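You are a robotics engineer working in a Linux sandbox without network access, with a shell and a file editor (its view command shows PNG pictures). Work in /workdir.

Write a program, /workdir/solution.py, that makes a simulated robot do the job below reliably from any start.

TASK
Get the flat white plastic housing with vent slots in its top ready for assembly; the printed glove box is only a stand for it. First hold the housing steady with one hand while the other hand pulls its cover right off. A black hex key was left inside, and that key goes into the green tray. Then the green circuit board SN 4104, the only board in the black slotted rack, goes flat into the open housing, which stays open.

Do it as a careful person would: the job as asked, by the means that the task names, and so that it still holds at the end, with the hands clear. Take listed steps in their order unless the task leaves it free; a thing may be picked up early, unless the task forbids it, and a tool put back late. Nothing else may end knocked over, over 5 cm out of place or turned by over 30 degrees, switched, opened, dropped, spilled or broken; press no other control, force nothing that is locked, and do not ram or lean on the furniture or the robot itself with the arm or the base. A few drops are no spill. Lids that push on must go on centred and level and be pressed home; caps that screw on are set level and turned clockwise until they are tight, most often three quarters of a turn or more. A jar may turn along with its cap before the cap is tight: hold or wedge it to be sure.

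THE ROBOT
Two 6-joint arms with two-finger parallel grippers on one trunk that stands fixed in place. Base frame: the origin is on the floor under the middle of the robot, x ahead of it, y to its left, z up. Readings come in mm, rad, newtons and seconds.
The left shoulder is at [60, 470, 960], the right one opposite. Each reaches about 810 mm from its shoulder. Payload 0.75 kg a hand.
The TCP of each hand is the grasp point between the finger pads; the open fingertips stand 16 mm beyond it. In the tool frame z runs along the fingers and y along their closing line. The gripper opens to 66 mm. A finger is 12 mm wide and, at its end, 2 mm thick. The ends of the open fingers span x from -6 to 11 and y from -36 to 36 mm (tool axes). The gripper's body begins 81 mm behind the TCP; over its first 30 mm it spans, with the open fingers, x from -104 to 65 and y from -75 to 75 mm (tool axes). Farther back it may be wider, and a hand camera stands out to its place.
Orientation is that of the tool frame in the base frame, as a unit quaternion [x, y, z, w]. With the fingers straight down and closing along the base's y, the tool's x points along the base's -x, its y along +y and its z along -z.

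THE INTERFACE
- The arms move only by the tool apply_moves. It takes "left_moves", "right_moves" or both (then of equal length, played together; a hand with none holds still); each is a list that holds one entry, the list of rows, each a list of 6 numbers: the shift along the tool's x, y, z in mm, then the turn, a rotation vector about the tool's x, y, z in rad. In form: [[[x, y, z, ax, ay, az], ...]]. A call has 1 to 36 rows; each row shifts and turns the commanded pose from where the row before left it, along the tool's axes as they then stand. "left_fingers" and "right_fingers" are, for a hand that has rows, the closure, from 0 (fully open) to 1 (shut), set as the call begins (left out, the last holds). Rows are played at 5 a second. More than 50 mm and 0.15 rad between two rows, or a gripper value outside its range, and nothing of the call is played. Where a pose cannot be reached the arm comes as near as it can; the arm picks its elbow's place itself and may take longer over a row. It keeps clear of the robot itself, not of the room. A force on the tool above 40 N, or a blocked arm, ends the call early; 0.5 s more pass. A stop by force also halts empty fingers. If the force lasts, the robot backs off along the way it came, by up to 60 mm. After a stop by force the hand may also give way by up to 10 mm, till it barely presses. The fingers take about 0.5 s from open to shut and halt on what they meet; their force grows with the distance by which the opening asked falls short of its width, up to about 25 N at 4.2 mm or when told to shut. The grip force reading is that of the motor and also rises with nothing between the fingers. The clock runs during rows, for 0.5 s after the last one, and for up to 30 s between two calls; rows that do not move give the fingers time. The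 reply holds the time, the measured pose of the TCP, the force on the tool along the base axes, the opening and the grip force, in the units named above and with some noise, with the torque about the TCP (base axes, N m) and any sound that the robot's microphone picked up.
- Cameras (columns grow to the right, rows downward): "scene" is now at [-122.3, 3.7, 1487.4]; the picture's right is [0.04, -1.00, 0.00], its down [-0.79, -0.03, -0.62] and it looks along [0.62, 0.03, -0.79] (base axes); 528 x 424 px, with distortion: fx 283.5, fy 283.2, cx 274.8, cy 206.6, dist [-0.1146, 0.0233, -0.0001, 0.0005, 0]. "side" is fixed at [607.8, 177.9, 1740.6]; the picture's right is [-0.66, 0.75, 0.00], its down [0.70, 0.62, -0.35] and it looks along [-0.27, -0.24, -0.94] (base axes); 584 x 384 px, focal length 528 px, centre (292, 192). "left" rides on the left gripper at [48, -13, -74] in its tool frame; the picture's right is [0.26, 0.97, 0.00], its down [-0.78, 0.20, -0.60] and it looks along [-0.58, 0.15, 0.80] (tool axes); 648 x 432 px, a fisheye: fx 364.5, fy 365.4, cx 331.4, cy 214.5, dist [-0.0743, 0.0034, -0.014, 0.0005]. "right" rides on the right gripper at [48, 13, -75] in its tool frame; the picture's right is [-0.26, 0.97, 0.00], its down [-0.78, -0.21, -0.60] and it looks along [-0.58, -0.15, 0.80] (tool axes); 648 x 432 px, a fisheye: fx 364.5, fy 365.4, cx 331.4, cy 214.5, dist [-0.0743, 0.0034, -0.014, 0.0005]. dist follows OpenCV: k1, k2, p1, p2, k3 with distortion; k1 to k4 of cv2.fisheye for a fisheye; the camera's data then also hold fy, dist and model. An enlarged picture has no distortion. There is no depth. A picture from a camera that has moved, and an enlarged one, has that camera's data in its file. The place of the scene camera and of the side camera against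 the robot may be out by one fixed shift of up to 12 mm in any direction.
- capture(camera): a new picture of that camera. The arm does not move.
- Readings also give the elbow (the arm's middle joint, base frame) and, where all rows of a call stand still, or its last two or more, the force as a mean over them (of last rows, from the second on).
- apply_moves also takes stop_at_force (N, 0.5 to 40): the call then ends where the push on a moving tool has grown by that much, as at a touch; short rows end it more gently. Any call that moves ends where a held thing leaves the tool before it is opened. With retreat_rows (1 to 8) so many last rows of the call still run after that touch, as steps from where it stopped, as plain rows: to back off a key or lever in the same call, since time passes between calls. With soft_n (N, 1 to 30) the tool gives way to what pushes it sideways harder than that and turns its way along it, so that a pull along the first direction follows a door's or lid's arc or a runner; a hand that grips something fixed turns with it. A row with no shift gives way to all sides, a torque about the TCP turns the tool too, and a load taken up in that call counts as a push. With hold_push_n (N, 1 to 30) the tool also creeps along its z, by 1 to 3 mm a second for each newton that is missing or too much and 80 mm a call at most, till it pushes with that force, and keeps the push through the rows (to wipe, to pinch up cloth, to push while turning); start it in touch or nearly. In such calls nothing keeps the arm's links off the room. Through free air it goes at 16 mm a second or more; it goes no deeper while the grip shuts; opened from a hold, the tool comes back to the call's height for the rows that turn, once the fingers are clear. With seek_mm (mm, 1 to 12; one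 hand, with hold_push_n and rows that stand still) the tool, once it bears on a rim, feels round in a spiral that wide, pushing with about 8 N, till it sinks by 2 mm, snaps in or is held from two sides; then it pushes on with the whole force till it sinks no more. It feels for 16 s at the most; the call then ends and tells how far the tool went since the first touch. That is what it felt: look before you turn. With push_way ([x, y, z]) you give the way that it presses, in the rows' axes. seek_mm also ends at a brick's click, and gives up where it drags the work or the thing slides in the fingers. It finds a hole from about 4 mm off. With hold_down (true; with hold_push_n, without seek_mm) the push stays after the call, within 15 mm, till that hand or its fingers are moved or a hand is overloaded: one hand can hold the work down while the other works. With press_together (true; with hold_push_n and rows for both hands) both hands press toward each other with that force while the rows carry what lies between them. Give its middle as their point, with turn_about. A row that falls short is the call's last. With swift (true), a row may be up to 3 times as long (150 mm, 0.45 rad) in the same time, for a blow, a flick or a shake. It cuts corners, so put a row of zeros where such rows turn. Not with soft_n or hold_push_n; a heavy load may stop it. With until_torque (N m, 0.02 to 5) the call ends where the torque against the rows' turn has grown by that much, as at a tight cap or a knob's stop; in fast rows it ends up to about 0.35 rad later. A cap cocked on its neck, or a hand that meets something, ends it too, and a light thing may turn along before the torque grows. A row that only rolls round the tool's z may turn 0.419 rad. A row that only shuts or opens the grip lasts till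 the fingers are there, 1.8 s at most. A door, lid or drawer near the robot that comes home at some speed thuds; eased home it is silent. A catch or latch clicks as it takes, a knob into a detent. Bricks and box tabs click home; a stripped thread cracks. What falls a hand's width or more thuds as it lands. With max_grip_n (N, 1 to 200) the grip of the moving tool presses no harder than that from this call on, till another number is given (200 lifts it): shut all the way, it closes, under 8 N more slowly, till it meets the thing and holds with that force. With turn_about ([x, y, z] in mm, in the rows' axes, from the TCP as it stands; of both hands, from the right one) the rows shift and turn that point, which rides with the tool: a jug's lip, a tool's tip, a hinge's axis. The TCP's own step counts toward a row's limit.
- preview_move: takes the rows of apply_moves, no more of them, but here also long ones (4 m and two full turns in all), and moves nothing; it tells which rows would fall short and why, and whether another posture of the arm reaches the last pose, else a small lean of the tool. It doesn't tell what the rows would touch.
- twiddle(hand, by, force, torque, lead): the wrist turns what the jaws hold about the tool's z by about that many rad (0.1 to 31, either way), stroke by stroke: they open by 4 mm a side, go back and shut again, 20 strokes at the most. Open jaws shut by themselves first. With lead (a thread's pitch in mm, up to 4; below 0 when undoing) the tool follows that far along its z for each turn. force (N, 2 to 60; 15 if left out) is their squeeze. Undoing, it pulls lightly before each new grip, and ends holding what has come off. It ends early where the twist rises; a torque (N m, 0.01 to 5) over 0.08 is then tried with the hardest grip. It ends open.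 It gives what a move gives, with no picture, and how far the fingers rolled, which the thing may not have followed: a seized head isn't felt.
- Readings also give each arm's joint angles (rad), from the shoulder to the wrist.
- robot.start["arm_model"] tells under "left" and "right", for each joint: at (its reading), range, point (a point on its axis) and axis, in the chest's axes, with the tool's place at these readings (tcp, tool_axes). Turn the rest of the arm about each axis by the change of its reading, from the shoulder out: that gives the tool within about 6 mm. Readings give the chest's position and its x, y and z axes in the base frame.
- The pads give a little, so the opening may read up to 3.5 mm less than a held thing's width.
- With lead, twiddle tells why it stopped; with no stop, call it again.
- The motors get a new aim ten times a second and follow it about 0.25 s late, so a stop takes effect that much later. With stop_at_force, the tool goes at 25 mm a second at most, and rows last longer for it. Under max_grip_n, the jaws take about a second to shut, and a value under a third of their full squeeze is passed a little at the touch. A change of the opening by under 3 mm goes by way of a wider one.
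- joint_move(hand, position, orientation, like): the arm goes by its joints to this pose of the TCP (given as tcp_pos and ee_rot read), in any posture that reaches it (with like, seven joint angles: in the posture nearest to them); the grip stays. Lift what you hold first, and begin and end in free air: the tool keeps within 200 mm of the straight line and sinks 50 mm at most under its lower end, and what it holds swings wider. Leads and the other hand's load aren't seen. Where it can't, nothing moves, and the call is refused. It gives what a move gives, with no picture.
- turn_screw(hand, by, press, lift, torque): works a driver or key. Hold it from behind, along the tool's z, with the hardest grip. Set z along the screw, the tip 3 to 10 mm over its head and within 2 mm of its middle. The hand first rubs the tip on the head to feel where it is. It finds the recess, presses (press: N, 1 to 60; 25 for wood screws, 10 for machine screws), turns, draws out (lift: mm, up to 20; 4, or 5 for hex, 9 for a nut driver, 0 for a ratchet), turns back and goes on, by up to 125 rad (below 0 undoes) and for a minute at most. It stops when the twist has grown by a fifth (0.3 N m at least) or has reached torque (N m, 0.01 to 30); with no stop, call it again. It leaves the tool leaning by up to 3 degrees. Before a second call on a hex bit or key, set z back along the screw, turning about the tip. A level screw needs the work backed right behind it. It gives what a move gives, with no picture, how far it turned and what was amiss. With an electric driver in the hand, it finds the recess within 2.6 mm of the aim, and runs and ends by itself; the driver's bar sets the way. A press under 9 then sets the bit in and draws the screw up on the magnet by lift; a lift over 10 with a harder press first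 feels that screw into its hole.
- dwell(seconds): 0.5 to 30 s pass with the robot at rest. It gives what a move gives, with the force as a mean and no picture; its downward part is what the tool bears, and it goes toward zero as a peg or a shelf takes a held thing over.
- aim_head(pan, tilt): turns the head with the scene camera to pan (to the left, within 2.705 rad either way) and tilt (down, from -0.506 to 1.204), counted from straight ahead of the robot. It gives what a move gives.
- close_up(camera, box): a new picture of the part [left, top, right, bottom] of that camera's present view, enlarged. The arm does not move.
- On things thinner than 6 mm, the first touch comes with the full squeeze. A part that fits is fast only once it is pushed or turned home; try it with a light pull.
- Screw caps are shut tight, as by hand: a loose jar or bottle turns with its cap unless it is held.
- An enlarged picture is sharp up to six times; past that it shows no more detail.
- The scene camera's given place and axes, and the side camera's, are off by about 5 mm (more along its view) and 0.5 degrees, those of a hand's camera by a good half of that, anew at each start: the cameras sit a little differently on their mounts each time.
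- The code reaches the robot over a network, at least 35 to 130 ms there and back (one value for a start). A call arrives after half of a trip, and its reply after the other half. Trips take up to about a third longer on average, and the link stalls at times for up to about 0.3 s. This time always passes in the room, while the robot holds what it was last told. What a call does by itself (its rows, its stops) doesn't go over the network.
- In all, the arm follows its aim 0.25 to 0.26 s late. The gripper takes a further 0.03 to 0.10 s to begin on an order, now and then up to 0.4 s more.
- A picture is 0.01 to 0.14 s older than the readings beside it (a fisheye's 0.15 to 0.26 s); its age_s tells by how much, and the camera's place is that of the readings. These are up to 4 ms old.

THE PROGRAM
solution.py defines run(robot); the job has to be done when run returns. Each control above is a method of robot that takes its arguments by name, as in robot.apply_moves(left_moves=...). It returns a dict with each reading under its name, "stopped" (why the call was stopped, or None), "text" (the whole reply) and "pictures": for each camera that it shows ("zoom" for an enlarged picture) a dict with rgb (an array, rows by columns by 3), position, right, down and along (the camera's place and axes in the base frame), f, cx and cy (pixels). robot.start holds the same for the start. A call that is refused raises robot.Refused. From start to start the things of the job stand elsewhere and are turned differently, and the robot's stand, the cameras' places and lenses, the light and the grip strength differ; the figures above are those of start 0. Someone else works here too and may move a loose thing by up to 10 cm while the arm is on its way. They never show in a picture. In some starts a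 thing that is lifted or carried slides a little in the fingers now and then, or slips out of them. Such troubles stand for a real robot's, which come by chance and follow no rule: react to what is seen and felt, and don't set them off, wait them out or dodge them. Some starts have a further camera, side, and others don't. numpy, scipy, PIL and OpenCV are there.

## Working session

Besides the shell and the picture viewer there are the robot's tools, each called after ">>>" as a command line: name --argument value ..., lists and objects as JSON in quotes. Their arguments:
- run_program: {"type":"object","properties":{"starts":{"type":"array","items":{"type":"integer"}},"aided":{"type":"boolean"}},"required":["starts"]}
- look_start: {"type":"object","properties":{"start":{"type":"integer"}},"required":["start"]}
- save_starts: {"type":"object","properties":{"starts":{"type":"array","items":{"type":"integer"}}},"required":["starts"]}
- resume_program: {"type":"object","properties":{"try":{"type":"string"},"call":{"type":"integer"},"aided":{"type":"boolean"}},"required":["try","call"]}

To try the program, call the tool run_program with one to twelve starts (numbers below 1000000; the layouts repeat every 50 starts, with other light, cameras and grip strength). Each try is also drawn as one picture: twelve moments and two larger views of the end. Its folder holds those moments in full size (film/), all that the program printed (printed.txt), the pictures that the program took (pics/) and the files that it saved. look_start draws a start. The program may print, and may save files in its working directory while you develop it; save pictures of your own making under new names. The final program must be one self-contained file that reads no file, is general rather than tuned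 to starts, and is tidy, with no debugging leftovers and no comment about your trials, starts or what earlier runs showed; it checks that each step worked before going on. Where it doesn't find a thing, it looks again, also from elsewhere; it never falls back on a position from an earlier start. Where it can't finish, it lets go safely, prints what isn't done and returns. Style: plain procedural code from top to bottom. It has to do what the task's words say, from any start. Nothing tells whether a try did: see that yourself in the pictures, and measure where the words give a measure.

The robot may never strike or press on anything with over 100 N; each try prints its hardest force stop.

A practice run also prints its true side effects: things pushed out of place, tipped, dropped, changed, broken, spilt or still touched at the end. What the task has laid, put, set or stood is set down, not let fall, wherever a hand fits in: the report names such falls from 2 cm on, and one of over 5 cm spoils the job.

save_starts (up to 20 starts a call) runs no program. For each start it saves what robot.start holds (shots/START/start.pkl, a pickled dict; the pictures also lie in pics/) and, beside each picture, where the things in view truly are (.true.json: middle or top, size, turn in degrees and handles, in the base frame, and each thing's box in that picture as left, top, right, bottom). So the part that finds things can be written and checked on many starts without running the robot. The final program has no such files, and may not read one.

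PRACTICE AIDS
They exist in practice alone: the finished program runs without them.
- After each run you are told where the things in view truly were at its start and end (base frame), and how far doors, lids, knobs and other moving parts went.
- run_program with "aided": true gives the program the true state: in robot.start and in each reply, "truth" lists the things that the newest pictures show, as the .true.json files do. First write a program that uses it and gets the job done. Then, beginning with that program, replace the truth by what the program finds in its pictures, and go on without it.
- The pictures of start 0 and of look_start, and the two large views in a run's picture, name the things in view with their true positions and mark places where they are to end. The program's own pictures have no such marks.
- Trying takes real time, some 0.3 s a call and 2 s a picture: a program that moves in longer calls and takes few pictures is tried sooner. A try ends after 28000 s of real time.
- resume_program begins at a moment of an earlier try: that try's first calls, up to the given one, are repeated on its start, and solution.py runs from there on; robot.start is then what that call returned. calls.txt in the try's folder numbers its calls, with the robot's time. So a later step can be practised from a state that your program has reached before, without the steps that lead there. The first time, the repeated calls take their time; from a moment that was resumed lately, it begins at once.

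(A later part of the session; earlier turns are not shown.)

```bash
cd /workdir && ls && cp -r src src_v7 && wc -l src/* && cat mk.sh && cat src/p0*
```

```text
V.pkl
a.png
an1.py
an10.py
an11.py
an12.py
an13.py
an14.py
an15.py
an16.py
an17.py
an18.py
an19.py
an2.py
an20.py
an21.py
an22.py
an23.py
an24.py
an25.py
an26.py
an27.py
an28.py
an29.py
an3.py
an30.py
an31.py
an32.py
an33.py
an34.py
an35.py
an36.py
an4.py
an5.py
an6.py
an7.py
an8.py
an8a.py
an9.py
b.png
core.py
core_old.py
e1.py
e2.py
e3.py
e4.py
ed1.py
ed2.py
exp.py
jl.py
jl2.py
kin.py
lg.sh
lib.py
lib0.py
ls.sh
m_scene.png
m_side.png
mk.sh
mos.py
pics
plot.py
rim2.py
rimset.pkl
rimset.py
rimset2.pkl
runs
shots
solution.py
src
src_v1
src_v2
src_v3
src_v4
src_v5
src_v6
start0
sv.py
t_rim.py
tl.py
vis.py
   72 src/dev.py
    0 src/exp.py
   39 src/exp2.py
   29 src/exp3.py
  384 src/p0.py
  462 src/p1.py
  146 src/p3.py
  653 src/p4.py
 1785 total
#!/bin/bash
cd /workdir/src; cat p0.py p1.py $(ls p2.py 2>/dev/null) p3.py $(ls p4.py 2>/dev/null) > ../core.py; cat ../core.py $1 dev.py > ../solution.py; cd ..; python3 -c "import solution"
"""Opens the vented housing, puts the hex key into the green tray and lays the circuit board into the housing.

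Lengths are in mm. A pose is a 4 x 4 matrix. A hand's pose has the tool's axes and lies midway between the fingertips.
"""
from itertools import product

import cv2
import numpy as np
from numpy.linalg import inv, norm
from scipy.ndimage import gaussian_filter1d, map_coordinates
from scipy.spatial.transform import Rotation

STATE = {}
ARMS = {}
X, Y, Z = np.eye(3)
NOTHING = np.zeros((0, 3))


# ---------------------------------------------------------------- geometry

def unit(vector):
    return np.asarray(vector, float) / norm(vector)


def turn(axis, degrees):
    return Rotation.from_rotvec(np.asarray(axis) * np.radians(degrees)).as_matrix()


def rotvec(matrix):
    return Rotation.from_matrix(matrix[:3, :3]).as_rotvec()


def pose(axes=np.eye(3), origin=(0, 0, 0)):
    return np.vstack([np.column_stack([axes[:3, :3], origin]), [0, 0, 0, 1]])


def at(frame, points):
    return np.asarray(points, float) @ frame[:3, :3].T + frame[:3, 3]


def shifted(frame, shift):
    return pose(frame, frame[:3, 3] + shift)


def heading(frame):
    return np.degrees(np.arctan2(frame[1, 0] - frame[0, 1], frame[0, 0] + frame[1, 1]))


def tilt(frame):
    return np.degrees(np.arccos(np.clip(frame[2, 2], -1, 1)))


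def levelled(frame):
    return pose(turn(Z, heading(frame)), frame[:3, 3])


def between(start, end, step, angle_step):
    """Evenly spaced poses on the straight way from start (left out) to end."""
    shift, spin = end[:3, 3] - start[:3, 3], rotvec(end @ inv(start))
    count = int(max(norm(shift) / step, norm(spin) / angle_step)) + 1
    return [pose(Rotation.from_rotvec(spin * part).as_matrix() @ start[:3, :3], start[:3, 3] + shift * part)
            for part in np.arange(1, count + 1) / count]


# ---------------------------------------------------------------- the arms

SIDE = {'left': -1, 'right': 1}
UPPER_ARM, UPPER_BEND, FOREARM = 305.94, 0.1974, 300.0
TIP = np.array([3.5, 0, 16])
WRIST_TO_TIP = TIP + [0, 0, 200]
FLANGE = np.array([[0, 0, 1.0], [0, 1, 0], [-1, 0, 0]])
JOINT_MIN = np.array([-3.054, -1.815, 0.035, -3.054, -1.833, -3.054])
JOINT_MAX = np.array([3.054, 1.222, 3.107, 3.054, 2.199, 3.054])
JOINT_PLAY = np.radians([[-0.15, 0, -0.32, -0.12, -0.25, -0.1], [0.15, 0.68, 0.36, 0.08, 0.05, 0.12]])
SHOULDER_LOAD = np.radians([-2.3, -0.76]) / 500
JOINT_SAG = np.radians([0, -0.6, 0, 0, 0, 0])
ERROR_DOUBT = np.array([*np.radians([1.2, 1, 1.3, 3, 1.7, 4.5]), 7, 7, 7])
ERROR_DRIFT = np.array([*np.radians([0.1, 0.1, 0.1, 0.2, 0.2, 0.2]), 4, 4, 3])
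SIGHT_NOISE = np.array([0.3, 0.3, 0.3, *np.radians([0.2, 0.2, 0.4])])
FULL_REACH = 596
OPENING = 66


def pointing(azimuth, pitch, roll=0):
    """Tool axes for fingers that point to azimuth and dip by pitch; at roll 0 the hand's camera is underneath."""
    return turn(Z, azimuth) @ turn(Y, pitch) @ turn(X, roll) @ FLANGE


def shoulder(hand):
    return np.array([60.0, -470.0 * SIDE[hand], 960.0])


def forward(hand, joints):
    waist, lift, elbow, twist, bend, roll = np.degrees(joints)
    side = SIDE[hand]
    upper = turn(Z, side * waist) @ turn(Y, lift + np.degrees(UPPER_BEND))
    fore = turn(Z, side * waist) @ turn(Y, lift + elbow - 90)
    tool = fore @ turn(X, side * twist) @ turn(Y, bend) @ turn(X, side * roll) @ FLANGE
    return pose(tool, shoulder(hand) + upper @ Z * UPPER_ARM + fore @ X * FOREARM + tool @ WRIST_TO_TIP)


def inverse(hand, target, reach=FULL_REACH, margin=0.06, offsets=0):
    """The joint angles for a pose, less their offsets, or None where the arm can't take it."""
    wrist = at(target, -WRIST_TO_TIP) - shoulder(hand)
    span = norm(wrist)
    if not 200 < span < reach:
        return None
    waist = np.arctan2(wrist[1], wrist[0])
    lift = (np.arccos(wrist[2] / span) - UPPER_BEND
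            - np.arccos((span ** 2 + UPPER_ARM ** 2 - FOREARM ** 2) / (2 * span * UPPER_ARM)))
    elbow = np.pi + UPPER_BEND - np.arccos((UPPER_ARM ** 2 + FOREARM ** 2 - span ** 2) / (2 * UPPER_ARM * FOREARM))
    rest = (turn(Z, np.degrees(waist)) @ turn(Y, np.degrees(lift + elbow) - 90)).T @ target[:3, :3] @ FLANGE.T
    side = SIDE[hand]
    joints = np.array([side * waist, lift, elbow, side * np.arctan2(rest[1, 0], -rest[2, 0]),
                       np.arccos(np.clip(rest[0, 0], -1, 1)), side * np.arctan2(rest[0, 1], rest[0, 2])]) - offsets
    inside = np.all(joints > JOINT_MIN + margin) and np.all(joints < JOINT_MAX - margin)
    return joints if inside and joints[4] > 3 * margin else None


def read_pose(hand):
    reply = STATE['reply']
    tool = pose(Rotation.from_quat(reply[hand + '_ee_rot']).as_matrix(), reply[hand + '_tcp_pos'])
    return pose(tool, at(tool, TIP))


def read_joints(hand):
    joints = inverse(hand, read_pose(hand), UPPER_ARM + FOREARM, 0)
    return np.delete(STATE['reply'][hand + '_joint angles'], 2) if joints is None else joints


def opening(hand):
    return STATE['reply'][hand + '_opening']


def true_pose(hand, joints, errors=None):
    """Where the hand is at these readings, given the arm's errors: six joint offsets and a shift of its base."""
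    errors = ARMS[hand]['errors'] if errors is None else errors
    return shifted(forward(hand, joints + errors[:6]), errors[6:])


def hand_pose(hand):
    return true_pose(hand, read_joints(hand))


def tip(hand):
    return hand_pose(hand)[:3, 3]


def forget_errors(hand):
    ARMS[hand].update(errors=np.zeros(9), doubt=np.diag(ERROR_DOUBT ** 2))


def calibrate(hand, seen, known):
    """Corrects the arm's errors (a Kalman filter) by a thing that its camera shows at seen and that lies at known."""
    def miss(errors):
        thing = true_pose(hand, read_joints(hand), errors) @ relative
        return np.concatenate([(thing - known)[:3, 3], rotvec(thing @ inv(known))])

    arm, relative = ARMS[hand], inv(hand_pose(hand)) @ seen
    before, doubt = arm['errors'], arm['doubt'] + np.diag(ERROR_DRIFT ** 2)
    for _ in range(3):
        errors = arm['errors']
        slope = np.column_stack([miss(errors + 1e-4 * step) - miss(errors) for step in np.eye(9)]) / 1e-4
        gain = doubt @ slope.T @ inv(slope @ doubt @ slope.T + np.diag(SIGHT_NOISE ** 2))
        arm['errors'] = before - gain @ (miss(errors) - slope @ (errors - before))
    arm['doubt'] = doubt - gain @ slope @ doubt


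def solve(hand, target, reach=FULL_REACH, margin=0.06):
    errors = ARMS[hand]['errors']
    return inverse(hand, shifted(target, -errors[6:]), reach, margin, errors[:6])


def strain(hand, *targets):
    """How far the arm has to stretch beyond its comfortable reach for these poses; infinite where it can't."""
    if any(solve(hand, target, FULL_REACH - 5, 0.15) is None for target in targets):
        return np.inf
    base = shoulder(hand) + ARMS[hand]['errors'][6:]
    return max(0, *(norm(at(target, -WRIST_TO_TIP) - base) - 520 for target in targets))


def hand_points(width=OPENING):
    """Points on the outside of the fingers, their rail and the body with its cameras, in the hand's frame."""
    fingers = [[x, side * y, -back] for back in (0, 4, 8, 13, 18, 24, 31, 39, 48, 58, 70, 83, 97) for side in (-1, 1)
               for x in (-4.85 - 0.34 * back, 4.85 + 0.2 * back) for y in (width / 2, width / 2 + 1.9 + 0.42 * back)]
    rail = [[x, y, -97] for x in (-20, 20) for y in (-75, 75)]
    body = [[x, y, z] for x, z in ((-126, -130), (-111, -104), (-88, -102), (-65, -100), (65, -97)) for y in (-30, 30)]
    return np.array(fingers + rail + body)


def intrusion(points, boxes):
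    """How deep the points reach into the boxes (frame, x0, x1, y0, y1, top), which stand on the ground."""
    deepest = 0
    for frame, x0, x1, y0, y1, top in boxes:
        x, y, z = at(inv(frame), points).T
        deepest = max(deepest, np.min([x - x0, x1 - x, y - y0, y1 - y, top - z], 0).max())
    return deepest


def rise_over(points, boxes):
    """How far the points have to rise to be above the boxes."""
    rise = 0
    for frame, x0, x1, y0, y1, top in boxes:
        x, y, z = at(inv(frame), points).T
        rise = max(rise, (top - z)[(x0 < x) & (x < x1) & (y0 < y) & (y < y1)].max(initial=0))
    return rise


def first_reachable(hand, options, reach=FULL_REACH - 8, extras=()):
    """The first pose that the arm takes with room to spare, also when shifted by each of extras."""
    for option in options:
        if all(solve(hand, shifted(option, extra), reach, 0.15) is not None for extra in (0, *extras)):
            return option
    return None


def leads(hand, joints):
    """How far each joint trails its order while its angle falls (first row) and while it grows (second row)."""
    lever = norm((at(forward(hand, joints), -WRIST_TO_TIP / 2) - shoulder(hand))[:2])
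    trailing = JOINT_PLAY.copy()
    trailing[:, 1] += ARMS[hand]['stiction'] + lever * SHOULDER_LOAD
    return trailing


def drive(hand, path, width=None, pressing=False, rest=1, **limits):
    """Plays a list of joint angles, each joint led by its friction. Returns False after a stop.

    A free move teaches the shoulder's friction or, after a stop, where the robot's command was left. From one
    pressing call to the next the path goes on from the last aim, so what the hand is short of stays as force.
    """
    arm = ARMS[hand]
    joints = arm['aim'] if pressing and arm['loaded'] else read_joints(hand)
    last, rows, driven = forward(hand, arm['order']), [], False
    if path and arm['loaded'] and not pressing:
        arm['order'] = joints + np.clip(arm['order'] - joints, *leads(hand, joints))
    for following in path:
        way = (following > joints).astype(int)
        going = np.abs(following - joints) > np.radians(np.where(way == arm['way'], 0.02, 0.07))
        arm['way'] = np.where(going, way, arm['way'])
        arm['order'] = np.where(going, following + leads(hand, following)[way, range(6)], arm['order'])
        joints, driven = np.where(going, following, joints), driven or going[1]
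        for frame in between(last, forward(hand, arm['order']), 45, 0.14):
            step = pose(origin=TIP) @ inv(last) @ frame @ pose(origin=-TIP)
            rows.append([*map(float, step[:3, 3]), *map(float, rotvec(step))])
            last = frame
    if path:
        arm.update(aim=joints, loaded=pressing)
    if width is not None:
        arm['closure'] = float(1 - width / OPENING)
    rows += [[0.0] * 6] * rest
    for first in range(0, len(rows), 36):
        orders = {hand + '_moves': [rows[first:first + 36]], hand + '_fingers': arm['closure'], **limits}
        STATE['reply'] = STATE['robot'].apply_moves(**orders)
        STATE['heard'] += [line for line in STATE['reply']['text'].splitlines() if line.startswith('heard')]
        if STATE['reply']['stopped']:
            arm.update(order=read_joints(hand), aim=read_joints(hand), loaded=True, stopped=True)
            if 'held thing' in STATE['reply']['stopped']:
                raise RuntimeError(f'the {hand} hand has lost what it held')
            return False
    if driven and not pressing and arm['stopped']:
        arm.update(order=arm['order'] + read_joints(hand) - joints, stopped=False)
    elif driven and not pressing:
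        aimed, read = forward(hand, joints)[:3, 3], read_pose(hand)[:3, 3]
        too_high = (read - aimed)[2] / max(norm((aimed - shoulder(hand))[:2]), 300)
        arm['stiction'][arm['way'][1]] += np.clip(0.5 * too_high, -0.005, 0.005)
        arm['stiction'] = np.clip(arm['stiction'], -0.015, 0.015)
    return True


def is_smooth(path):
    return all(joints is not None for joints in path) and np.abs(np.diff(path, axis=0)).max(initial=0) < 0.35


def straight_path(hand, start, target, step):
    """The joint angles along a straight way, or None where the arm can't follow it."""
    path = [solve(hand, frame, FULL_REACH + 4, 0.02) for frame in between(start, target, step, step / 250)]
    return path if is_smooth(path) else None


def joint_path(hand, target, floor, body):
    """A way by the joints, arched as far as it takes to keep the points of body above floor."""
    start, goal = read_joints(hand), solve(hand, target)
    if goal is None:
        return None
    parts = np.linspace(0, 1, int(np.abs(goal - start).max() / 0.07) + 3)[1:, None]
    floor = min(floor, at(target, body)[:, 2].min() - 5, at(hand_pose(hand), body)[:, 2].min() - 5)
    for rise in np.arange(0, 0.8, 0.05):
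        path = start + (goal - start) * parts - rise * np.sin(np.pi * parts) * [0, 1, 0, 0, 0, 0]
        if min(at(true_pose(hand, joints), body)[:, 2].min() for joints in path) > floor:
            break
    return list(path)


def follow(hand, path, target, width=None, pressing=False):
    if path is None:
        raise RuntimeError(f'the {hand} arm cannot reach {target[:3, 3].round()}')
    return drive(hand, path, width, pressing)


def move(hand, target, step=25, tolerance=np.inf, width=None):
    """A straight move through free air, repeated till the hand is within tolerance (one for all axes, or three)."""
    blocked = 0
    for _ in range(7):
        done = follow(hand, straight_path(hand, hand_pose(hand), target, step), target, width)
        miss = tip(hand) - target[:3, 3]
        if done and np.all(np.abs(miss) < tolerance):
            return
        blocked += done and norm(miss) > 8
        if blocked == 3:
            break
    if norm(miss) > 8:
        raise RuntimeError(f'the {hand} hand is held up on its way')


def shift_hand(hand, shift, step=15):
    """Moves by as much of the shift as the arm reaches."""
    for part in (1, 0.8, 0.6, 0.4, 0.2):
        target = shifted(hand_pose(hand), part * np.asarray(shift))
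        if straight_path(hand, hand_pose(hand), target, step) is not None:
            return move(hand, target, step)


def travel(hand, target, width=None, load=NOTHING, step=25, headroom=35):
    """A move up, across with headroom over the housing, and down; load has the corners of a held thing."""
    body, floor = np.vstack([hand_points(), load]), STATE['top'] + headroom
    if (norm(at(target, body) - at(hand_pose(hand), body), axis=1).max() < 70
            and straight_path(hand, hand_pose(hand), target, step) is not None):
        return move(hand, target, step, width=width)
    rise = floor - at(hand_pose(hand), body)[:, 2].min()
    if rise > 3:
        shift_hand(hand, Z * rise, step)
    rise = max(0, floor - at(target, body)[:, 2].min())
    above = first_reachable(hand, [shifted(target, Z * rise * part) for part in (1, 0.7, 0.4)], FULL_REACH - 4)
    above = target if above is None else above
    for _ in range(4):
        path = straight_path(hand, hand_pose(hand), above, step) if len(load) else None
        if follow(hand, path or joint_path(hand, above, floor, body), above, width):
            return move(hand, target, step) if rise > 0 else None
    raise RuntimeError(f'the {hand} hand is held up on its way')


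def carry(hand, target, load, boxes):
    """Takes a held thing to the target, no higher over the boxes than it has to go. Returns False after a stop."""
    start, body = hand_pose(hand), np.vstack([hand_points(opening(hand)), load])
    height = start[2, 3] - target[2, 3]
    frames = between(shifted(start, -height * Z), target, 14, 0.06)
    needed = np.array([height] + [rise_over(at(frame, body), boxes) for frame in frames])
    apart = np.abs(np.arange(1, len(needed))[:, None] - np.arange(len(needed)))
    rises = (needed - 10 * np.maximum(apart - 1, 0)).max(1)
    path = [solve(hand, shifted(frame, Z * rise), FULL_REACH, 0.02) for frame, rise in zip(frames, rises)]
    return is_smooth(path) and drive(hand, path)


def aimed_pose(hand):
    return true_pose(hand, ARMS[hand]['aim']) if ARMS[hand]['loaded'] else hand_pose(hand)


def lag(hand):
    """How far a pressing hand is short of its aim."""
    return aimed_pose(hand)[:3, 3] - tip(hand)


def press_to(hand, target, step=10, width=None):
    """A straight move of the aim, for a hand that may touch something. Returns False after a stop."""
    return follow(hand, straight_path(hand, aimed_pose(hand), target, step), target, width, pressing=True)


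def nudge(hand, shift):
    return press_to(hand, shifted(aimed_pose(hand), shift))


def lower_onto(hand, target, beyond):
    """Goes down to the target, and up to beyond farther, till the hand is borne. Returns its height above the target."""
    free = press_to(hand, shifted(target, Z * 1.5), 4)
    while free and lag(hand)[2] > -2.5 and aimed_pose(hand)[2, 3] > target[2, 3] - beyond:
        free = nudge(hand, -2 * Z)
    return tip(hand)[2] - target[2, 3]


def set_fingers(hand, width, rest=5, **limits):
    for _ in range(3):
        if drive(hand, [], width, rest=rest, **limits):
            break
    return opening(hand)
```

```bash
cd /workdir && cat src/p1.py
```

```text
# ---------------------------------------------------------------- pictures

def project(camera, points):
    x, y, z = at(inv(camera['pose']), np.atleast_2d(points)).T
    k = camera.get('dist')
    if camera.get('model') == 'fisheye':
        radius = np.hypot(x, y) + 1e-9
        angle = np.arctan2(radius, z)
        scale = angle * np.polyval([k[3], k[2], k[1], k[0], 1], np.minimum(angle, 1.2) ** 2) / radius
    else:
        scale = 1 / np.maximum(z, 1e-3)
        if k is not None:
            scale = scale * np.polyval([k[4], k[1], k[0], 1], np.minimum((x * x + y * y) * scale ** 2, 2.5))
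    return np.column_stack([camera['cx'] + camera['f'] * x * scale,
                            camera['cy'] + camera.get('fy', camera['f']) * y * scale])


def as_camera(picture):
    axes = np.column_stack([picture['right'], picture['down'], picture['along']])
    return dict(picture, pose=pose(axes, picture['position']), grey=picture['rgb'].astype(np.float32).mean(2))


def placed(name, camera):
    """The camera at its present place; that of a hand follows from the hand's corrected pose."""
    return dict(camera, pose=hand_pose(name) @ ARMS[name]['mount']) if name in ARMS else camera


def capture(name):
    STATE['lenses'][name] = as_camera(STATE['robot'].capture(camera=name)['pictures'][name])
    return placed(name, STATE['lenses'][name])


def close_up(name, centre, radius):
    """An enlarged picture of what lies within radius of centre, or None if that is out of view."""
    lens = placed(name, STATE['lenses'][name])
    middle = project(lens, centre)[0]
    half = lens['f'] * np.arctan(radius / norm(centre - lens['pose'][:3, 3]))
    size = np.array(lens['rgb'].shape[1::-1])
    box = np.concatenate([np.clip(middle - half, 0, size), np.clip(middle + half, 0, size)])
    if min(box[2:] - box[:2]) < 20:
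        return None
    reply = STATE['robot'].close_up(camera=name, box=[int(edge) for edge in box])
    return placed(name, as_camera(reply['pictures']['zoom']))


def plan_view(camera, frame, half, scale, layer='grey'):
    """The picture redrawn on the frame's xy plane, scale pixels to the mm: rows along its x, columns along its y."""
    steps = (np.arange(int(2 * half * scale)) + 0.5) / scale - half
    x, y = np.meshgrid(steps, steps, indexing='ij')
    pixels = project(camera, at(frame, np.column_stack([x.ravel(), y.ravel(), 0 * x.ravel()])))
    return cv2.remap(camera[layer], np.clip(pixels, -9, 9999).astype(np.float32).reshape(*x.shape, 2), None,
                     cv2.INTER_LINEAR)


def plan_points(frame, half, scale, cells):
    cells = np.atleast_2d(cells)
    return at(frame, np.column_stack([(cells + 0.5) / scale - half, np.zeros(len(cells))]))


def disc(pixels):
    return cv2.getStructuringElement(cv2.MORPH_ELLIPSE, (int(pixels) | 1,) * 2)


# ---------------------------------------------------------------- fitting a thing's edges to a picture

def edge(start, end, bright, step=3.0, trim=0.0):
    """Samples of a straight edge: point, direction, and the side that is brighter."""
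    start, end = np.array(start, float), np.array(end, float)
    length, way = norm(end - start), unit(end - start)
    along = np.linspace(trim, length - trim, int((length - 2 * trim) / step) + 2)
    return np.column_stack([start + along[:, None] * way, np.tile([*way, *bright], (len(along), 1))])


def rectangle(x0, x1, y0, y1, z, inside, step, trim):
    """The edges of a rectangle that is brighter (inside 1) or darker (-1) than its surroundings."""
    sides = [([x0, y0, z], [x0, y1, z], X), ([x1, y0, z], [x1, y1, z], -X),
             ([x0, y0, z], [x1, y0, z], Y), ([x0, y1, z], [x1, y1, z], -Y)]
    return np.vstack([edge(a, b, inside * way, step, min(trim, norm(np.subtract(b, a)) / 2.2)) for a, b, way in sides])


def seek_edges(camera, frame, edges, reach, either=False):
    """Looks across each sample for the strongest step in brightness within reach (mm)."""
    pixels = project(camera, at(frame, edges[:, :3]))
    along = project(camera, at(frame, edges[:, :3] + 0.1 * edges[:, 3:6])) - pixels
    along /= norm(along, axis=1, keepdims=True) + 1e-12
    across = along[:, ::-1] * [-1, 1]
    per_mm = 10 * ((project(camera, at(frame, edges[:, :3] + 0.1 * edges[:, 6:9])) - pixels) * across).sum(1)
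    across *= np.sign(per_mm)[:, None]
    span = np.clip(reach * np.abs(per_mm), 1.5, 40)[:, None]
    steps = np.arange(-np.ceil(span.max()) - 2, np.ceil(span.max()) + 2.1, 0.5)
    lines = pixels[:, None] + steps[None, :, None] * across[:, None]
    profile = sum(map_coordinates(camera['grey'], (lines + aside * along[:, None]).T[::-1], order=1, cval=np.nan).T
                  for aside in (-1.5, 0, 1.5)) / 3
    slope = np.nan_to_num(2 * gaussian_filter1d(profile, 1.6, axis=1, order=1))
    slope = np.where(np.reshape(either, (-1, 1)), np.abs(slope), slope)
    peaks = (slope >= np.roll(slope, 1, 1)) & (slope >= np.roll(slope, -1, 1)) & (np.abs(steps) <= span)
    best = np.clip(np.where(peaks, slope * (1 - 0.5 * (steps / span) ** 2), 0).argmax(1), 1, len(steps) - 2)
    before, top, after = (slope[np.arange(len(edges)), best + i] for i in (-1, 0, 1))
    offset = steps[best] + 0.25 * (before - after) / np.minimum(before - 2 * top + after, -1e-9)
    seen = peaks[np.arange(len(edges)), best] & (top > 1.2) & (np.abs(per_mm) > 0.25)
    return pixels + offset[:, None] * across, across, seen


def fit_pose(camera, frame, points, pixels, across, spread, stiffness):
    """Moves the frame till its points show at the pixels, measured across; stiffness holds back turns and shifts."""
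    moved = np.zeros(6)
    for _ in range(6):
        world = at(frame, points)
        shown = project(camera, world)
        miss = ((pixels - shown) * across).sum(1)
        slope = np.column_stack([((project(camera, world + 0.01 * way) - shown) * across).sum(1) * 100
                                 for way in (X, Y, Z)])
        jacobian = np.hstack([np.cross(world - frame[:3, 3], slope), slope])
        weight = 1 / (1 + (miss / spread) ** 2) ** 2
        change = np.linalg.solve(jacobian.T @ (jacobian * weight[:, None]) + np.diag(stiffness),
                                 jacobian.T @ (weight * miss) - stiffness * moved)
        moved += change
        frame = pose(Rotation.from_rotvec(change[:3]).as_matrix() @ frame[:3, :3], frame[:3, 3] + change[3:])
    return frame, miss


FREE = np.array([30, 30, 30, 1e-3, 1e-3, 1e-3])
HARDLY_TURNED = np.array([1e4, 1e4, 1e4, 0.05, 0.05, 0.05])
LEVEL = np.array([1e9, 1e9, 300, 0.05, 0.05, 0.05])
ON_THE_LEVEL = np.array([1e9, 1e9, 300, 0.05, 0.05, 1e5])
SHIFTED_ONLY = np.array([1e9, 1e9, 1e9, 0.05, 0.05, 1e5])


def fit_edges(camera, frame, edges, reaches, stiffness=FREE, either=False):
    """Refines a pose by its edges. Returns it with the share of the samples in view that lie on an edge."""
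    for reach in reaches:
        pixels, across, seen = seek_edges(camera, frame, edges, reach, either)
        if seen.sum() < 12:
            return frame, 0.0
        per_mm = camera['f'] / norm(frame[:3, 3] - camera['pose'][:3, 3])
        frame, miss = fit_pose(camera, frame, edges[seen, :3], pixels[seen], across[seen],
                               max(0.4, 0.25 * reach * per_mm), stiffness)
    in_view = np.all((pixels > 0) & (pixels < camera['grey'].shape[::-1]), axis=1)
    return frame, float((np.abs(miss) < max(1.0, 0.3 * per_mm)).sum() / max(in_view.sum(), 0.4 * len(edges)))


def contrast(camera, frame, edges, shifts, limit):
    """For each shift of the frame, the mean step in brightness over its edges."""
    sides = []
    for side in (1, -1):
        points = at(frame, edges[:, :3] + side * edges[:, 6:9])[None] + shifts[:, None]
        pixels = project(camera, points.reshape(-1, 3))
        sides.append(map_coordinates(camera['grey'], pixels.T[::-1], order=1, cval=np.nan).reshape(len(shifts), -1))
    return np.clip(np.nan_to_num(sides[0] - sides[1]), -limit / 3, limit).mean(1)


def ridges(view, scale, width):
    """How much brighter each pixel is than the ground beside it, for things narrower than width."""
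    grey = cv2.GaussianBlur(view.astype(np.float32).min(2), (0, 0), 0.5 * scale)
    return cv2.morphologyEx(grey, cv2.MORPH_TOPHAT, disc(width * scale))


def match_boxes(camera, plane, half, scale, features, boxes, headings):
    """Where on the plane a pattern of boxes (x0, x1, y0, y1, z, colour) matches the features best: score and pose."""
    layers = cv2.GaussianBlur(features(plan_view(camera, plane, half, scale, 'rgb'), scale), (0, 0), 1.5 * scale)
    sight = at(inv(plane), camera['pose'][:3, 3])
    results = []
    for angle in headings:
        corners = [np.array([[x0, y0, z], [x0, y1, z], [x1, y1, z], [x1, y0, z]]) @ turn(Z, angle).T
                   - z * sight / sight[2] for x0, x1, y0, y1, z, _ in boxes]
        middle = int((np.abs(corners).max() + 4) * scale)
        pattern = np.zeros((2 * middle + 1, 2 * middle + 1, *layers.shape[2:]), np.uint8)
        for box, points in zip(boxes, corners):
            cv2.fillConvexPoly(pattern, (16 * (points[:, 1::-1] * scale + middle)).astype(np.int32), box[5], shift=4)
        pattern = cv2.GaussianBlur(pattern.astype(np.float32), (0, 0), 1.5 * scale)
        scores = cv2.matchTemplate(layers, pattern, cv2.TM_CCOEFF_NORMED)
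        scores[cv2.matchTemplate(layers, pattern, cv2.TM_CCOEFF) < 0.02 * pattern.var() * pattern.size] = 0
        cell = np.add(np.unravel_index(scores.argmax(), scores.shape), middle)
        results.append((scores.max(), pose(plane[:3, :3] @ turn(Z, angle), plan_points(plane, half, scale, cell)[0])))
    return max(results, key=lambda result: result[0])


# ---------------------------------------------------------------- the hand's own fingers

FINGER_EDGES = np.vstack([line for side in (-1, 1) for line in (
    edge([-6.1, side * 33.2, -4], [-17, side * 36.05, -36], [-0.5, -0.8 * side, 0], 2),
    edge([5.45, side * 36, -3], [10, side * 45.25, -25], [0.7, 0, 0.7], 2),
    edge([-3, side * 32.95, 0], [3, side * 32.95, 0], [0, -0.9 * side, 0.4], 1.5))])


def calibrate_mount(hand, picture):
    """Sets the camera's place on the hand by where the open fingers show. Tells whether they showed well."""
    camera = dict(picture, pose=ARMS[hand]['mount'], grey=60 * np.log(picture['grey'] + 15))
    steps = np.arange(-8, 8.1, 0.8)
    shifts = np.array([[a, b, c] for a in steps for b in steps for c in np.arange(-9, 9.1, 1.5)])
    shifts = shifts @ camera['pose'][:3, :3].T
    fingers = pose(origin=shifts[contrast(camera, pose(), FINGER_EDGES, shifts, 30).argmax()])
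    fingers, share = fit_edges(camera, fingers, FINGER_EDGES, (1.5, 1, 0.7), HARDLY_TURNED)
    if share > 0.85:
        ARMS[hand]['mount'] = inv(fingers) @ camera['pose']
    return share > 0.85


# ---------------------------------------------------------------- the cover

HALF_DEPTH, HALF_WIDTH, WALL = 64.0, 71.5, 4.0
TRAY_HALF, TRAY_HEIGHT, TRAY_FLOOR, RACK_HEIGHT = 72.0, 25.0, 4.0, 60.0
RIM_Z, FLOOR_Z, STAND_Z, BENCH_Z = -6.0, -30.0, -34.0, -100.0
SLOT_ENDS = np.array([[x, y, 0] for y in np.arange(-30, 31, 6) for x in (-5, 45)])
SLOT_EDGES = np.vstack([rectangle(-5, 45, y - 1, y + 1, 0, -1, 6, 2) for y in SLOT_ENDS[::2, 1]])
COVER_EDGES = np.vstack([SLOT_EDGES, rectangle(-63.5, 63.5, -71, 71, -0.7, 1, 4, 6)])


def find_slot_ends(camera, plane, half, scale=2):
    """The ends of eleven evenly spaced thin dark bars on a bright ground, or None."""
    view = cv2.GaussianBlur(plan_view(camera, plane, half, scale), (0, 0), 0.45 * scale)
    ground = cv2.morphologyEx(view, cv2.MORPH_CLOSE, disc(5 * scale))
    for level in (0.06, 0.03, 0.1, 0.015):
        dark = (ground - view > level * ground) & (ground > 90)
        _, labels, stats, _ = cv2.connectedComponentsWithStats(dark.astype(np.uint8))
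        bars = []
        for label in np.flatnonzero((stats[:, 4] > 30 * scale ** 2) & (stats[:, 4] < 300 * scale ** 2)):
            cells = np.argwhere(labels == label)
            spread, ways = np.linalg.eigh(np.cov(cells.T / scale))
            way = ways[:, 1] * np.sign(ways[0, 1] + 1e-9)
            along = (cells - cells.mean(0)) @ way
            if 36 < np.ptp(along) / scale < 68 and spread[0] < 2.2:
                bars.append(plan_points(plane, half, scale, cells.mean(0) + np.outer([along.min(), along.max()], way)))
        for bar in bars:
            way = unit(bar[1] - bar[0])
            offsets = np.mean(bars, 1) - bar.mean(0)
            aside = offsets @ np.cross(plane[:3, 2], way)
            row = np.flatnonzero((np.abs(offsets @ way) < 12) & (aside > -1) & (aside < 78))
            row = row[np.argsort(aside[row])]
            if len(row) == 11 and np.ptp(np.diff(aside[row])) < 2.5:
                return np.array(bars)[row].reshape(-1, 3)
    return None


def find_cover(camera, guess, half=140):
    """The pose of the middle of the cover's top, by its vent slots and outline, or None."""
    ends = None if camera is None else find_slot_ends(camera, guess, half)
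    if ends is None:
        return None
    way = unit((ends[1::2] - ends[::2]).mean(0))
    axes = np.column_stack([way, np.cross(guess[:3, 2], way), guess[:3, 2]])
    cover = pose(axes, ends.mean(0) - axes @ SLOT_ENDS.mean(0))
    cover, _ = fit_pose(camera, cover, np.tile(SLOT_ENDS, (2, 1)), np.tile(project(camera, ends), (2, 1)),
                        np.repeat(np.eye(2), len(ends), 0), 1e3, FREE * 10)
    cover, share = fit_edges(camera, cover, SLOT_EDGES, (2, 1.2))
    return fit_edges(camera, cover, COVER_EDGES, (2.5, 1.5, 1))[0] if share > 0.4 else None


# ---------------------------------------------------------------- the open housing

def rim_outline(inset, inside):
    """The edges of the housing's outline with its round corners, drawn in by inset."""
    x, y, radius = HALF_DEPTH - 8, HALF_WIDTH - 8, 8 - inset
    corners = [[*np.sign(way) * [x, y, 0] + radius * way + Z * RIM_Z, *np.cross(Z, way), *-inside * way]
               for way in turn(Z[None] * np.arange(0.5, 12)[:, None], 30) @ X]
    return np.vstack([rectangle(-x - radius, x + radius, -y - radius, y + radius, RIM_Z, inside, 3, radius), corners])


RIM_EDGES = np.vstack([rim_outline(0.3, 1), rim_outline(WALL, -1)])
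RIGHT_WALL_EDGES = edge([-52, WALL - HALF_WIDTH, RIM_Z], [52, WALL - HALF_WIDTH, RIM_Z], -Y)


def find_right_wall(camera, housing, stiffness=ON_THE_LEVEL):
    """The housing's pose by the inner edge of the wall that the pushed cover has laid bare, or None."""
    if camera is None:
        return None
    edges = RIGHT_WALL_EDGES
    shifts = np.outer(np.arange(-10, 10.1, 0.5), housing[:3, 1])
    housing = shifted(housing, shifts[contrast(camera, housing, edges, shifts, 60).argmax()])
    housing, share = fit_edges(camera, housing, edges, (2.5, 1.5, 1), stiffness + [0, 0, 0, 1e3, 0, 0])
    STATE['dbg'] = share
    return housing if share > 0.35 else None


def blue_print(view):
    """Where a picture shows the blue print of the glove box."""
    tones = np.log(cv2.GaussianBlur(view.astype(np.float32), (0, 0), 0.7) + 20)
    tones -= np.percentile(tones, 90, axis=(0, 1))
    return ((tones[..., 2] - tones[..., :2].max(2) > 0.1) & (tones[..., 2] > -0.5)).astype(np.float32)


def match_rim(camera, guess, slack):
    """Where near the guess, in its plane, the edges match a white rim with no print inside best: score and pose."""
    colours = plan_view(camera, shifted(guess, Z * RIM_Z), slack + 100, 1, 'rgb')
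    view, prints = colours.mean(2), blue_print(colours)
    slopes = np.dstack(np.gradient(cv2.GaussianBlur(np.maximum(view, 0.8 * np.percentile(view, 98)), (0, 0), 0.9)))
    matches = []
    for angle in np.arange(-12, 12.1, 1.5) if slack > 20 else (-1.5, 0, 1.5):
        scores, points = 0, RIM_EDGES.reshape(-1, 3, 3) @ turn(Z, angle).T
        for point, _, bright in points:
            row, column = (point[:2] + 100).astype(int)
            steps = slopes[row:row + 2 * slack + 1, column:column + 2 * slack + 1] @ bright[:2]
            scores = scores + np.clip(steps, -3, 3) + steps * (1.5 if abs(bright[0] * bright[1]) > 0.25 else 0.3)
        outline = cv2.convexHull((0.95 * points[:, 0, 1::-1] + 100).astype(np.int32))
        inside = cv2.matchTemplate(prints, cv2.fillConvexPoly(np.zeros((200, 200), np.float32), outline, 1), cv2.TM_CCORR)
        scores = scores / len(points) - np.minimum(inside / 60, 1.5)
        scores = scores * np.where(norm(np.indices(scores.shape) - slack, axis=0) < 16, 1, 0.8)
        shift = np.subtract(np.unravel_index(scores.argmax(), scores.shape), slack)
        matches.append((scores.max(), guess @ pose(turn(Z, angle), [*shift, 0])))
    return max(matches, key=lambda match: match[0])


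def find_rim(camera, guess):
    """A score and the open housing's pose, level and at the height of the guess."""
    score, housing = match_rim(camera, guess, 110)
    return score, fit_edges(camera, housing, RIM_EDGES, (1.5, 1.2, 1), ON_THE_LEVEL)[0]


def find_rim_close_by(camera, guess):
    """The open housing's full pose within 15 mm of the guess, or None where its rim doesn't show clearly."""
    if camera is None:
        return None
    fits = [fit_edges(camera, match_rim(camera, shifted(guess, Z * rise), 15)[1], RIM_EDGES, (2, 1.5, 1))
            for rise in range(-9, 10, 3)]
    scores = [share * contrast(camera, housing, RIM_EDGES, np.zeros((1, 3)), 25)[0] for housing, share in fits]
    STATE['dbg'] = round(float(max(scores)), 1)
    return fits[np.argmax(scores)][0] if max(scores) > 7 else None


# ---------------------------------------------------------------- the key, the tray and room on the bench

KEY_EDGES = np.vstack([line for side in (-1, 1) for line in (
    edge([-22, 2.7 * side, 0], [55, 2.7 * side, 0], side * Y), edge([2.7 * side - 34, 12, 0], [2.7 * side - 34, 30, 0], side * X, 2))]
    + [edge([58, -1, 0], [58, 1, 0], X, 0.7), edge([-35, 32.5, 0], [-33, 32.5, 0], Y, 0.7)])
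KEY_LINES = np.array([[[x, y, 0] for x in range(-20, 55, 5)] for y in (0, -8, 8)])
KEY_MIDDLE = np.array([10.5, 15, 0])


def fit_key(camera, guess, stiffness=ON_THE_LEVEL):
    """The key's pose within some mm of the guess, or None."""
    if camera is None:
        return None
    steps = np.arange(-8, 8.1, 1.0)
    shifts = np.array([[x, y, 0] for x in steps for y in steps])
    key = shifted(guess, shifts[contrast(camera, guess, KEY_EDGES, shifts, 40).argmax()])
    camera = dict(camera, grey=camera['rgb'].max(2).astype(np.float32))
    key, share = fit_edges(camera, key, KEY_EDGES, (4, 3, 2, 1.5), stiffness)
    body, *sides = (np.median(map_coordinates(camera['grey'], project(camera, at(key, line)).T[::-1], order=1))
                    for line in KEY_LINES)
    STATE['dbg'] = round(share, 2), round(float(body)), round(float(min(sides)))
    return key if share > 0.55 and min(sides) > 1.3 * body + 10 else None


def find_key(camera, floor, within, stiffness=ON_THE_LEVEL):
    """The key's pose, or None. Its origin is on the long arm beside the centre of mass, its x runs to that arm's end."""
    if camera is None:
        return None
    half, scale = within + 60, 2
    plane = shifted(floor, Z * 2.5)
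    view = cv2.GaussianBlur(plan_view(camera, plane, half, scale, 'rgb').max(2).astype(np.float32), (0, 0), 1)
    ground = cv2.morphologyEx(view, cv2.MORPH_CLOSE, disc(14 * scale))
    _, labels, stats, _ = cv2.connectedComponentsWithStats((view < 0.65 * ground).astype(np.uint8))
    for label in np.flatnonzero((stats[:, 4] > 300 * scale ** 2) & (stats[:, 4] < 1500 * scale ** 2)):
        points = (np.argwhere(labels == label) + 0.5) / scale - half
        bands = []
        for angle in range(180):
            aside = points @ turn(Z, angle)[:2, 1]
            counts = np.convolve(np.bincount((2 * (aside - aside.min())).astype(int)), np.ones(14), 'same')
            bands.append((counts.max(), angle, aside.min() + counts.argmax() / 2))
        _, angle, middle = max(bands)
        along, aside = (points @ turn(Z, angle)[:2, :2]).T
        arm = np.abs(aside - middle) < 5
        if np.abs(points.mean(0)).max() < within and 60 < np.ptp(along[arm]) < 125 and 0.5 < arm.mean() < 0.97:
            ahead, left = np.sign(along[arm].mean() - along.mean()), np.sign(aside.mean() - aside[arm].mean())
            origin = [np.median(along[~arm]) + 34 * ahead, aside[arm].mean(), 0]
            key = fit_key(camera, plane @ pose(turn(Z, angle)) @ pose(np.diag([ahead, left, ahead * left]), origin), stiffness)
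            if key is not None:
                return key
    return None


def greenness(view):
    red, green, blue = cv2.GaussianBlur(view.astype(np.float32), (0, 0), 1).transpose(2, 0, 1)
    return (green - np.maximum(red, blue)) / (green + 20)


def find_tray(camera, plane, half):
    """The pose of the middle of the green tray's rim, taken to lie in the plane, or None."""
    if camera is None:
        return None
    green = greenness(plan_view(camera, plane, half, 1, 'rgb')) > 0.2
    green = cv2.morphologyEx(cv2.medianBlur(green.astype(np.uint8), 5), cv2.MORPH_CLOSE, disc(27))
    _, labels, stats, _ = cv2.connectedComponentsWithStats(green)
    for label in 1 + np.argsort(-stats[1:, 4])[:3]:
        middle, size, angle = cv2.minAreaRect(np.argwhere(labels == label))
        STATE['dbg'] = round(size[0]), round(size[1]), int(stats[label, 4])
        if 120 < min(size) and max(size) < 195 and stats[label, 4] > 11000:
            return pose(plane[:3, :3] @ turn(Z, angle), plan_points(plane, half, 1, middle)[0])
    return None


def green_around(camera, place, radius):
    """Whether the tray's green shows all round a place, wherever the black fingers and key don't hide it."""
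    view = plan_view(camera, pose(origin=place), radius, 1, 'rgb')
    open_view = (view.max(2) > 95) & (norm(np.indices(view.shape[:2]) - radius, axis=0) < radius)
    STATE['dbg'] = round(open_view.mean(), 2), round((greenness(view) > 0.2)[open_view].mean(), 3)
    return open_view.mean() > 0.3 and (greenness(view) > 0.2)[open_view].mean() > 0.93


def bench_room(camera, plane, half, scale):
    """For each cell of the plan view, how far the bare bench reaches round it. The plane's origin is on the bench."""
    view = cv2.GaussianBlur(plan_view(camera, plane, half, scale, 'rgb').astype(np.float32), (0, 0), 2.5 * scale)
    smooth = (cv2.morphologyEx(np.log(view + 20), cv2.MORPH_GRADIENT, disc(3)).max(2) < 0.06) & (view.min(2) > 50)
    smooth = cv2.morphologyEx(smooth.astype(np.uint8), cv2.MORPH_OPEN, disc(10 * scale))
    _, labels = cv2.connectedComponents(smooth, connectivity=4)
    near = norm(np.indices(smooth.shape) / scale - half, axis=0) < 220
    bench = labels == np.bincount(labels[near & (smooth > 0)], minlength=2).argmax()
    bench = cv2.morphologyEx(bench.astype(np.uint8), cv2.MORPH_CLOSE, disc(14 * scale))
    return cv2.distanceTransform(np.pad(bench, 1), cv2.DIST_L2, 5)[1:-1, 1:-1] / scale


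# ---------------------------------------------------------------- the circuit board

BOARD_DEPTH, BOARD_WIDTH, BOARD_THICKNESS = 55.0, 62.5, 1.6
BOARD_OUTLINE = rectangle(-BOARD_DEPTH, BOARD_DEPTH, -BOARD_WIDTH, BOARD_WIDTH, 0, 1, 4, 9)
SHIELDS = [(-46.1, -15.7, y - 17.06, y + 17.06) for y in (-22, 18.06)]
SHIELD_WINDOWS = [(x, x + 12.05, y, y + 13.9) for x0, _, y0, _ in SHIELDS
                  for x in (x0 + 2.1, x0 + 16.25) for y in (y0 + 2.1, y0 + 18.1)]
LABEL = (-10.8, -1.6, -40.1, -9.9)
CAN_EDGES = np.array([[x + 3.2 * way[0], y + 3.2 * way[1], 11, *np.cross(Z, way), *-way]
                      for x, y in ((12, 36), (35, 43), (15, -46)) for way in turn(Z[None] * np.arange(8)[:, None], 45) @ X])
BOARD_EDGES = np.vstack([BOARD_OUTLINE, CAN_EDGES, rectangle(*LABEL, 0, 1, 3, 1.5)]
                        + [rectangle(*shield, 3.8, 1, 3, 2) for shield in SHIELDS]
                        + [rectangle(*window, 3.8, -1, 4, 3) for window in SHIELD_WINDOWS])
BOARD_BOXES = ([(*shield, 4, (200, 0)) for shield in SHIELDS] + [(*window, 4, (0, 0)) for window in SHIELD_WINDOWS]
               + [(*LABEL, 0, (150, 0)), (-32, -8, 45, 54, 5, (200, 0)),
                  (3, 19, 7.5, 16.5, 8, (0, 250)), (4.5, 21.5, -10, -2, 8, (0, 250))])


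def board_features(view, scale):
    red, green, blue = view.astype(np.float32).transpose(2, 0, 1)
    yellow = np.clip((np.minimum(red, green) - blue) / (green + 30) - 0.15, 0, 0.35) / 0.35
    return np.dstack([2 * np.minimum(ridges(view, scale, 13), 100), 250 * yellow])


def find_board(camera, guess, half, rises=(0,), headings=range(0, 360, 8), stiffness=FREE):
    """The pose of the middle of the board's top, by its shield frames, label and yellow capacitors, or None."""
    def match(planes, half, scale, headings):
        return max((match_boxes(camera, plane, half, scale, board_features, BOARD_BOXES, headings) for plane in planes),
                   key=lambda result: result[0])

    if camera is None:
        return None
    _, board = match([guess @ pose(origin=Z * rise) for rise in rises], half, 0.8, headings)
    sight = (board[:3, 3] - camera['pose'][:3, 3]) / 30
    score, board = match([shifted(board, step * sight) for step in range(-2, 3)], 90, 1.2, range(-4, 5, 2))
    either = np.arange(len(BOARD_EDGES)) < len(BOARD_OUTLINE)
    fits = [fit_edges(camera, board, BOARD_EDGES, (2.5, 2.5, 2, 1.2, 1.2), stiffness, either)]
    for lean in (24, 12, 9, 9, 6, 6, 4) if stiffness is FREE and score > 0.38 else ():
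        if fits[-1][1] > 0.8:
            break
        leaning = [board @ pose(turn(axis, angle)) for axis in (X, Y) for angle in (-lean, lean)] + [board]
        better = match([shifted(plane, lean / 9 * step * sight) for plane in leaning for step in (-1, -0.5, 0, 0.5, 1)],
                       90, 1, np.linspace(-lean, lean, 2 * (lean // 8) + 3))
        if better[0] > score + 0.002:
            score, board = better
            fits.append(fit_edges(camera, board, BOARD_EDGES, (2.5, 2.5, 2, 1.2, 1.2), stiffness, either))
    board, share = max(fits, key=lambda fit: fit[1])
    STATE['dbg'] = round(float(score), 2), round(share, 2), len(fits)
    return board if score > 0.4 and share > 0.3 else None
```

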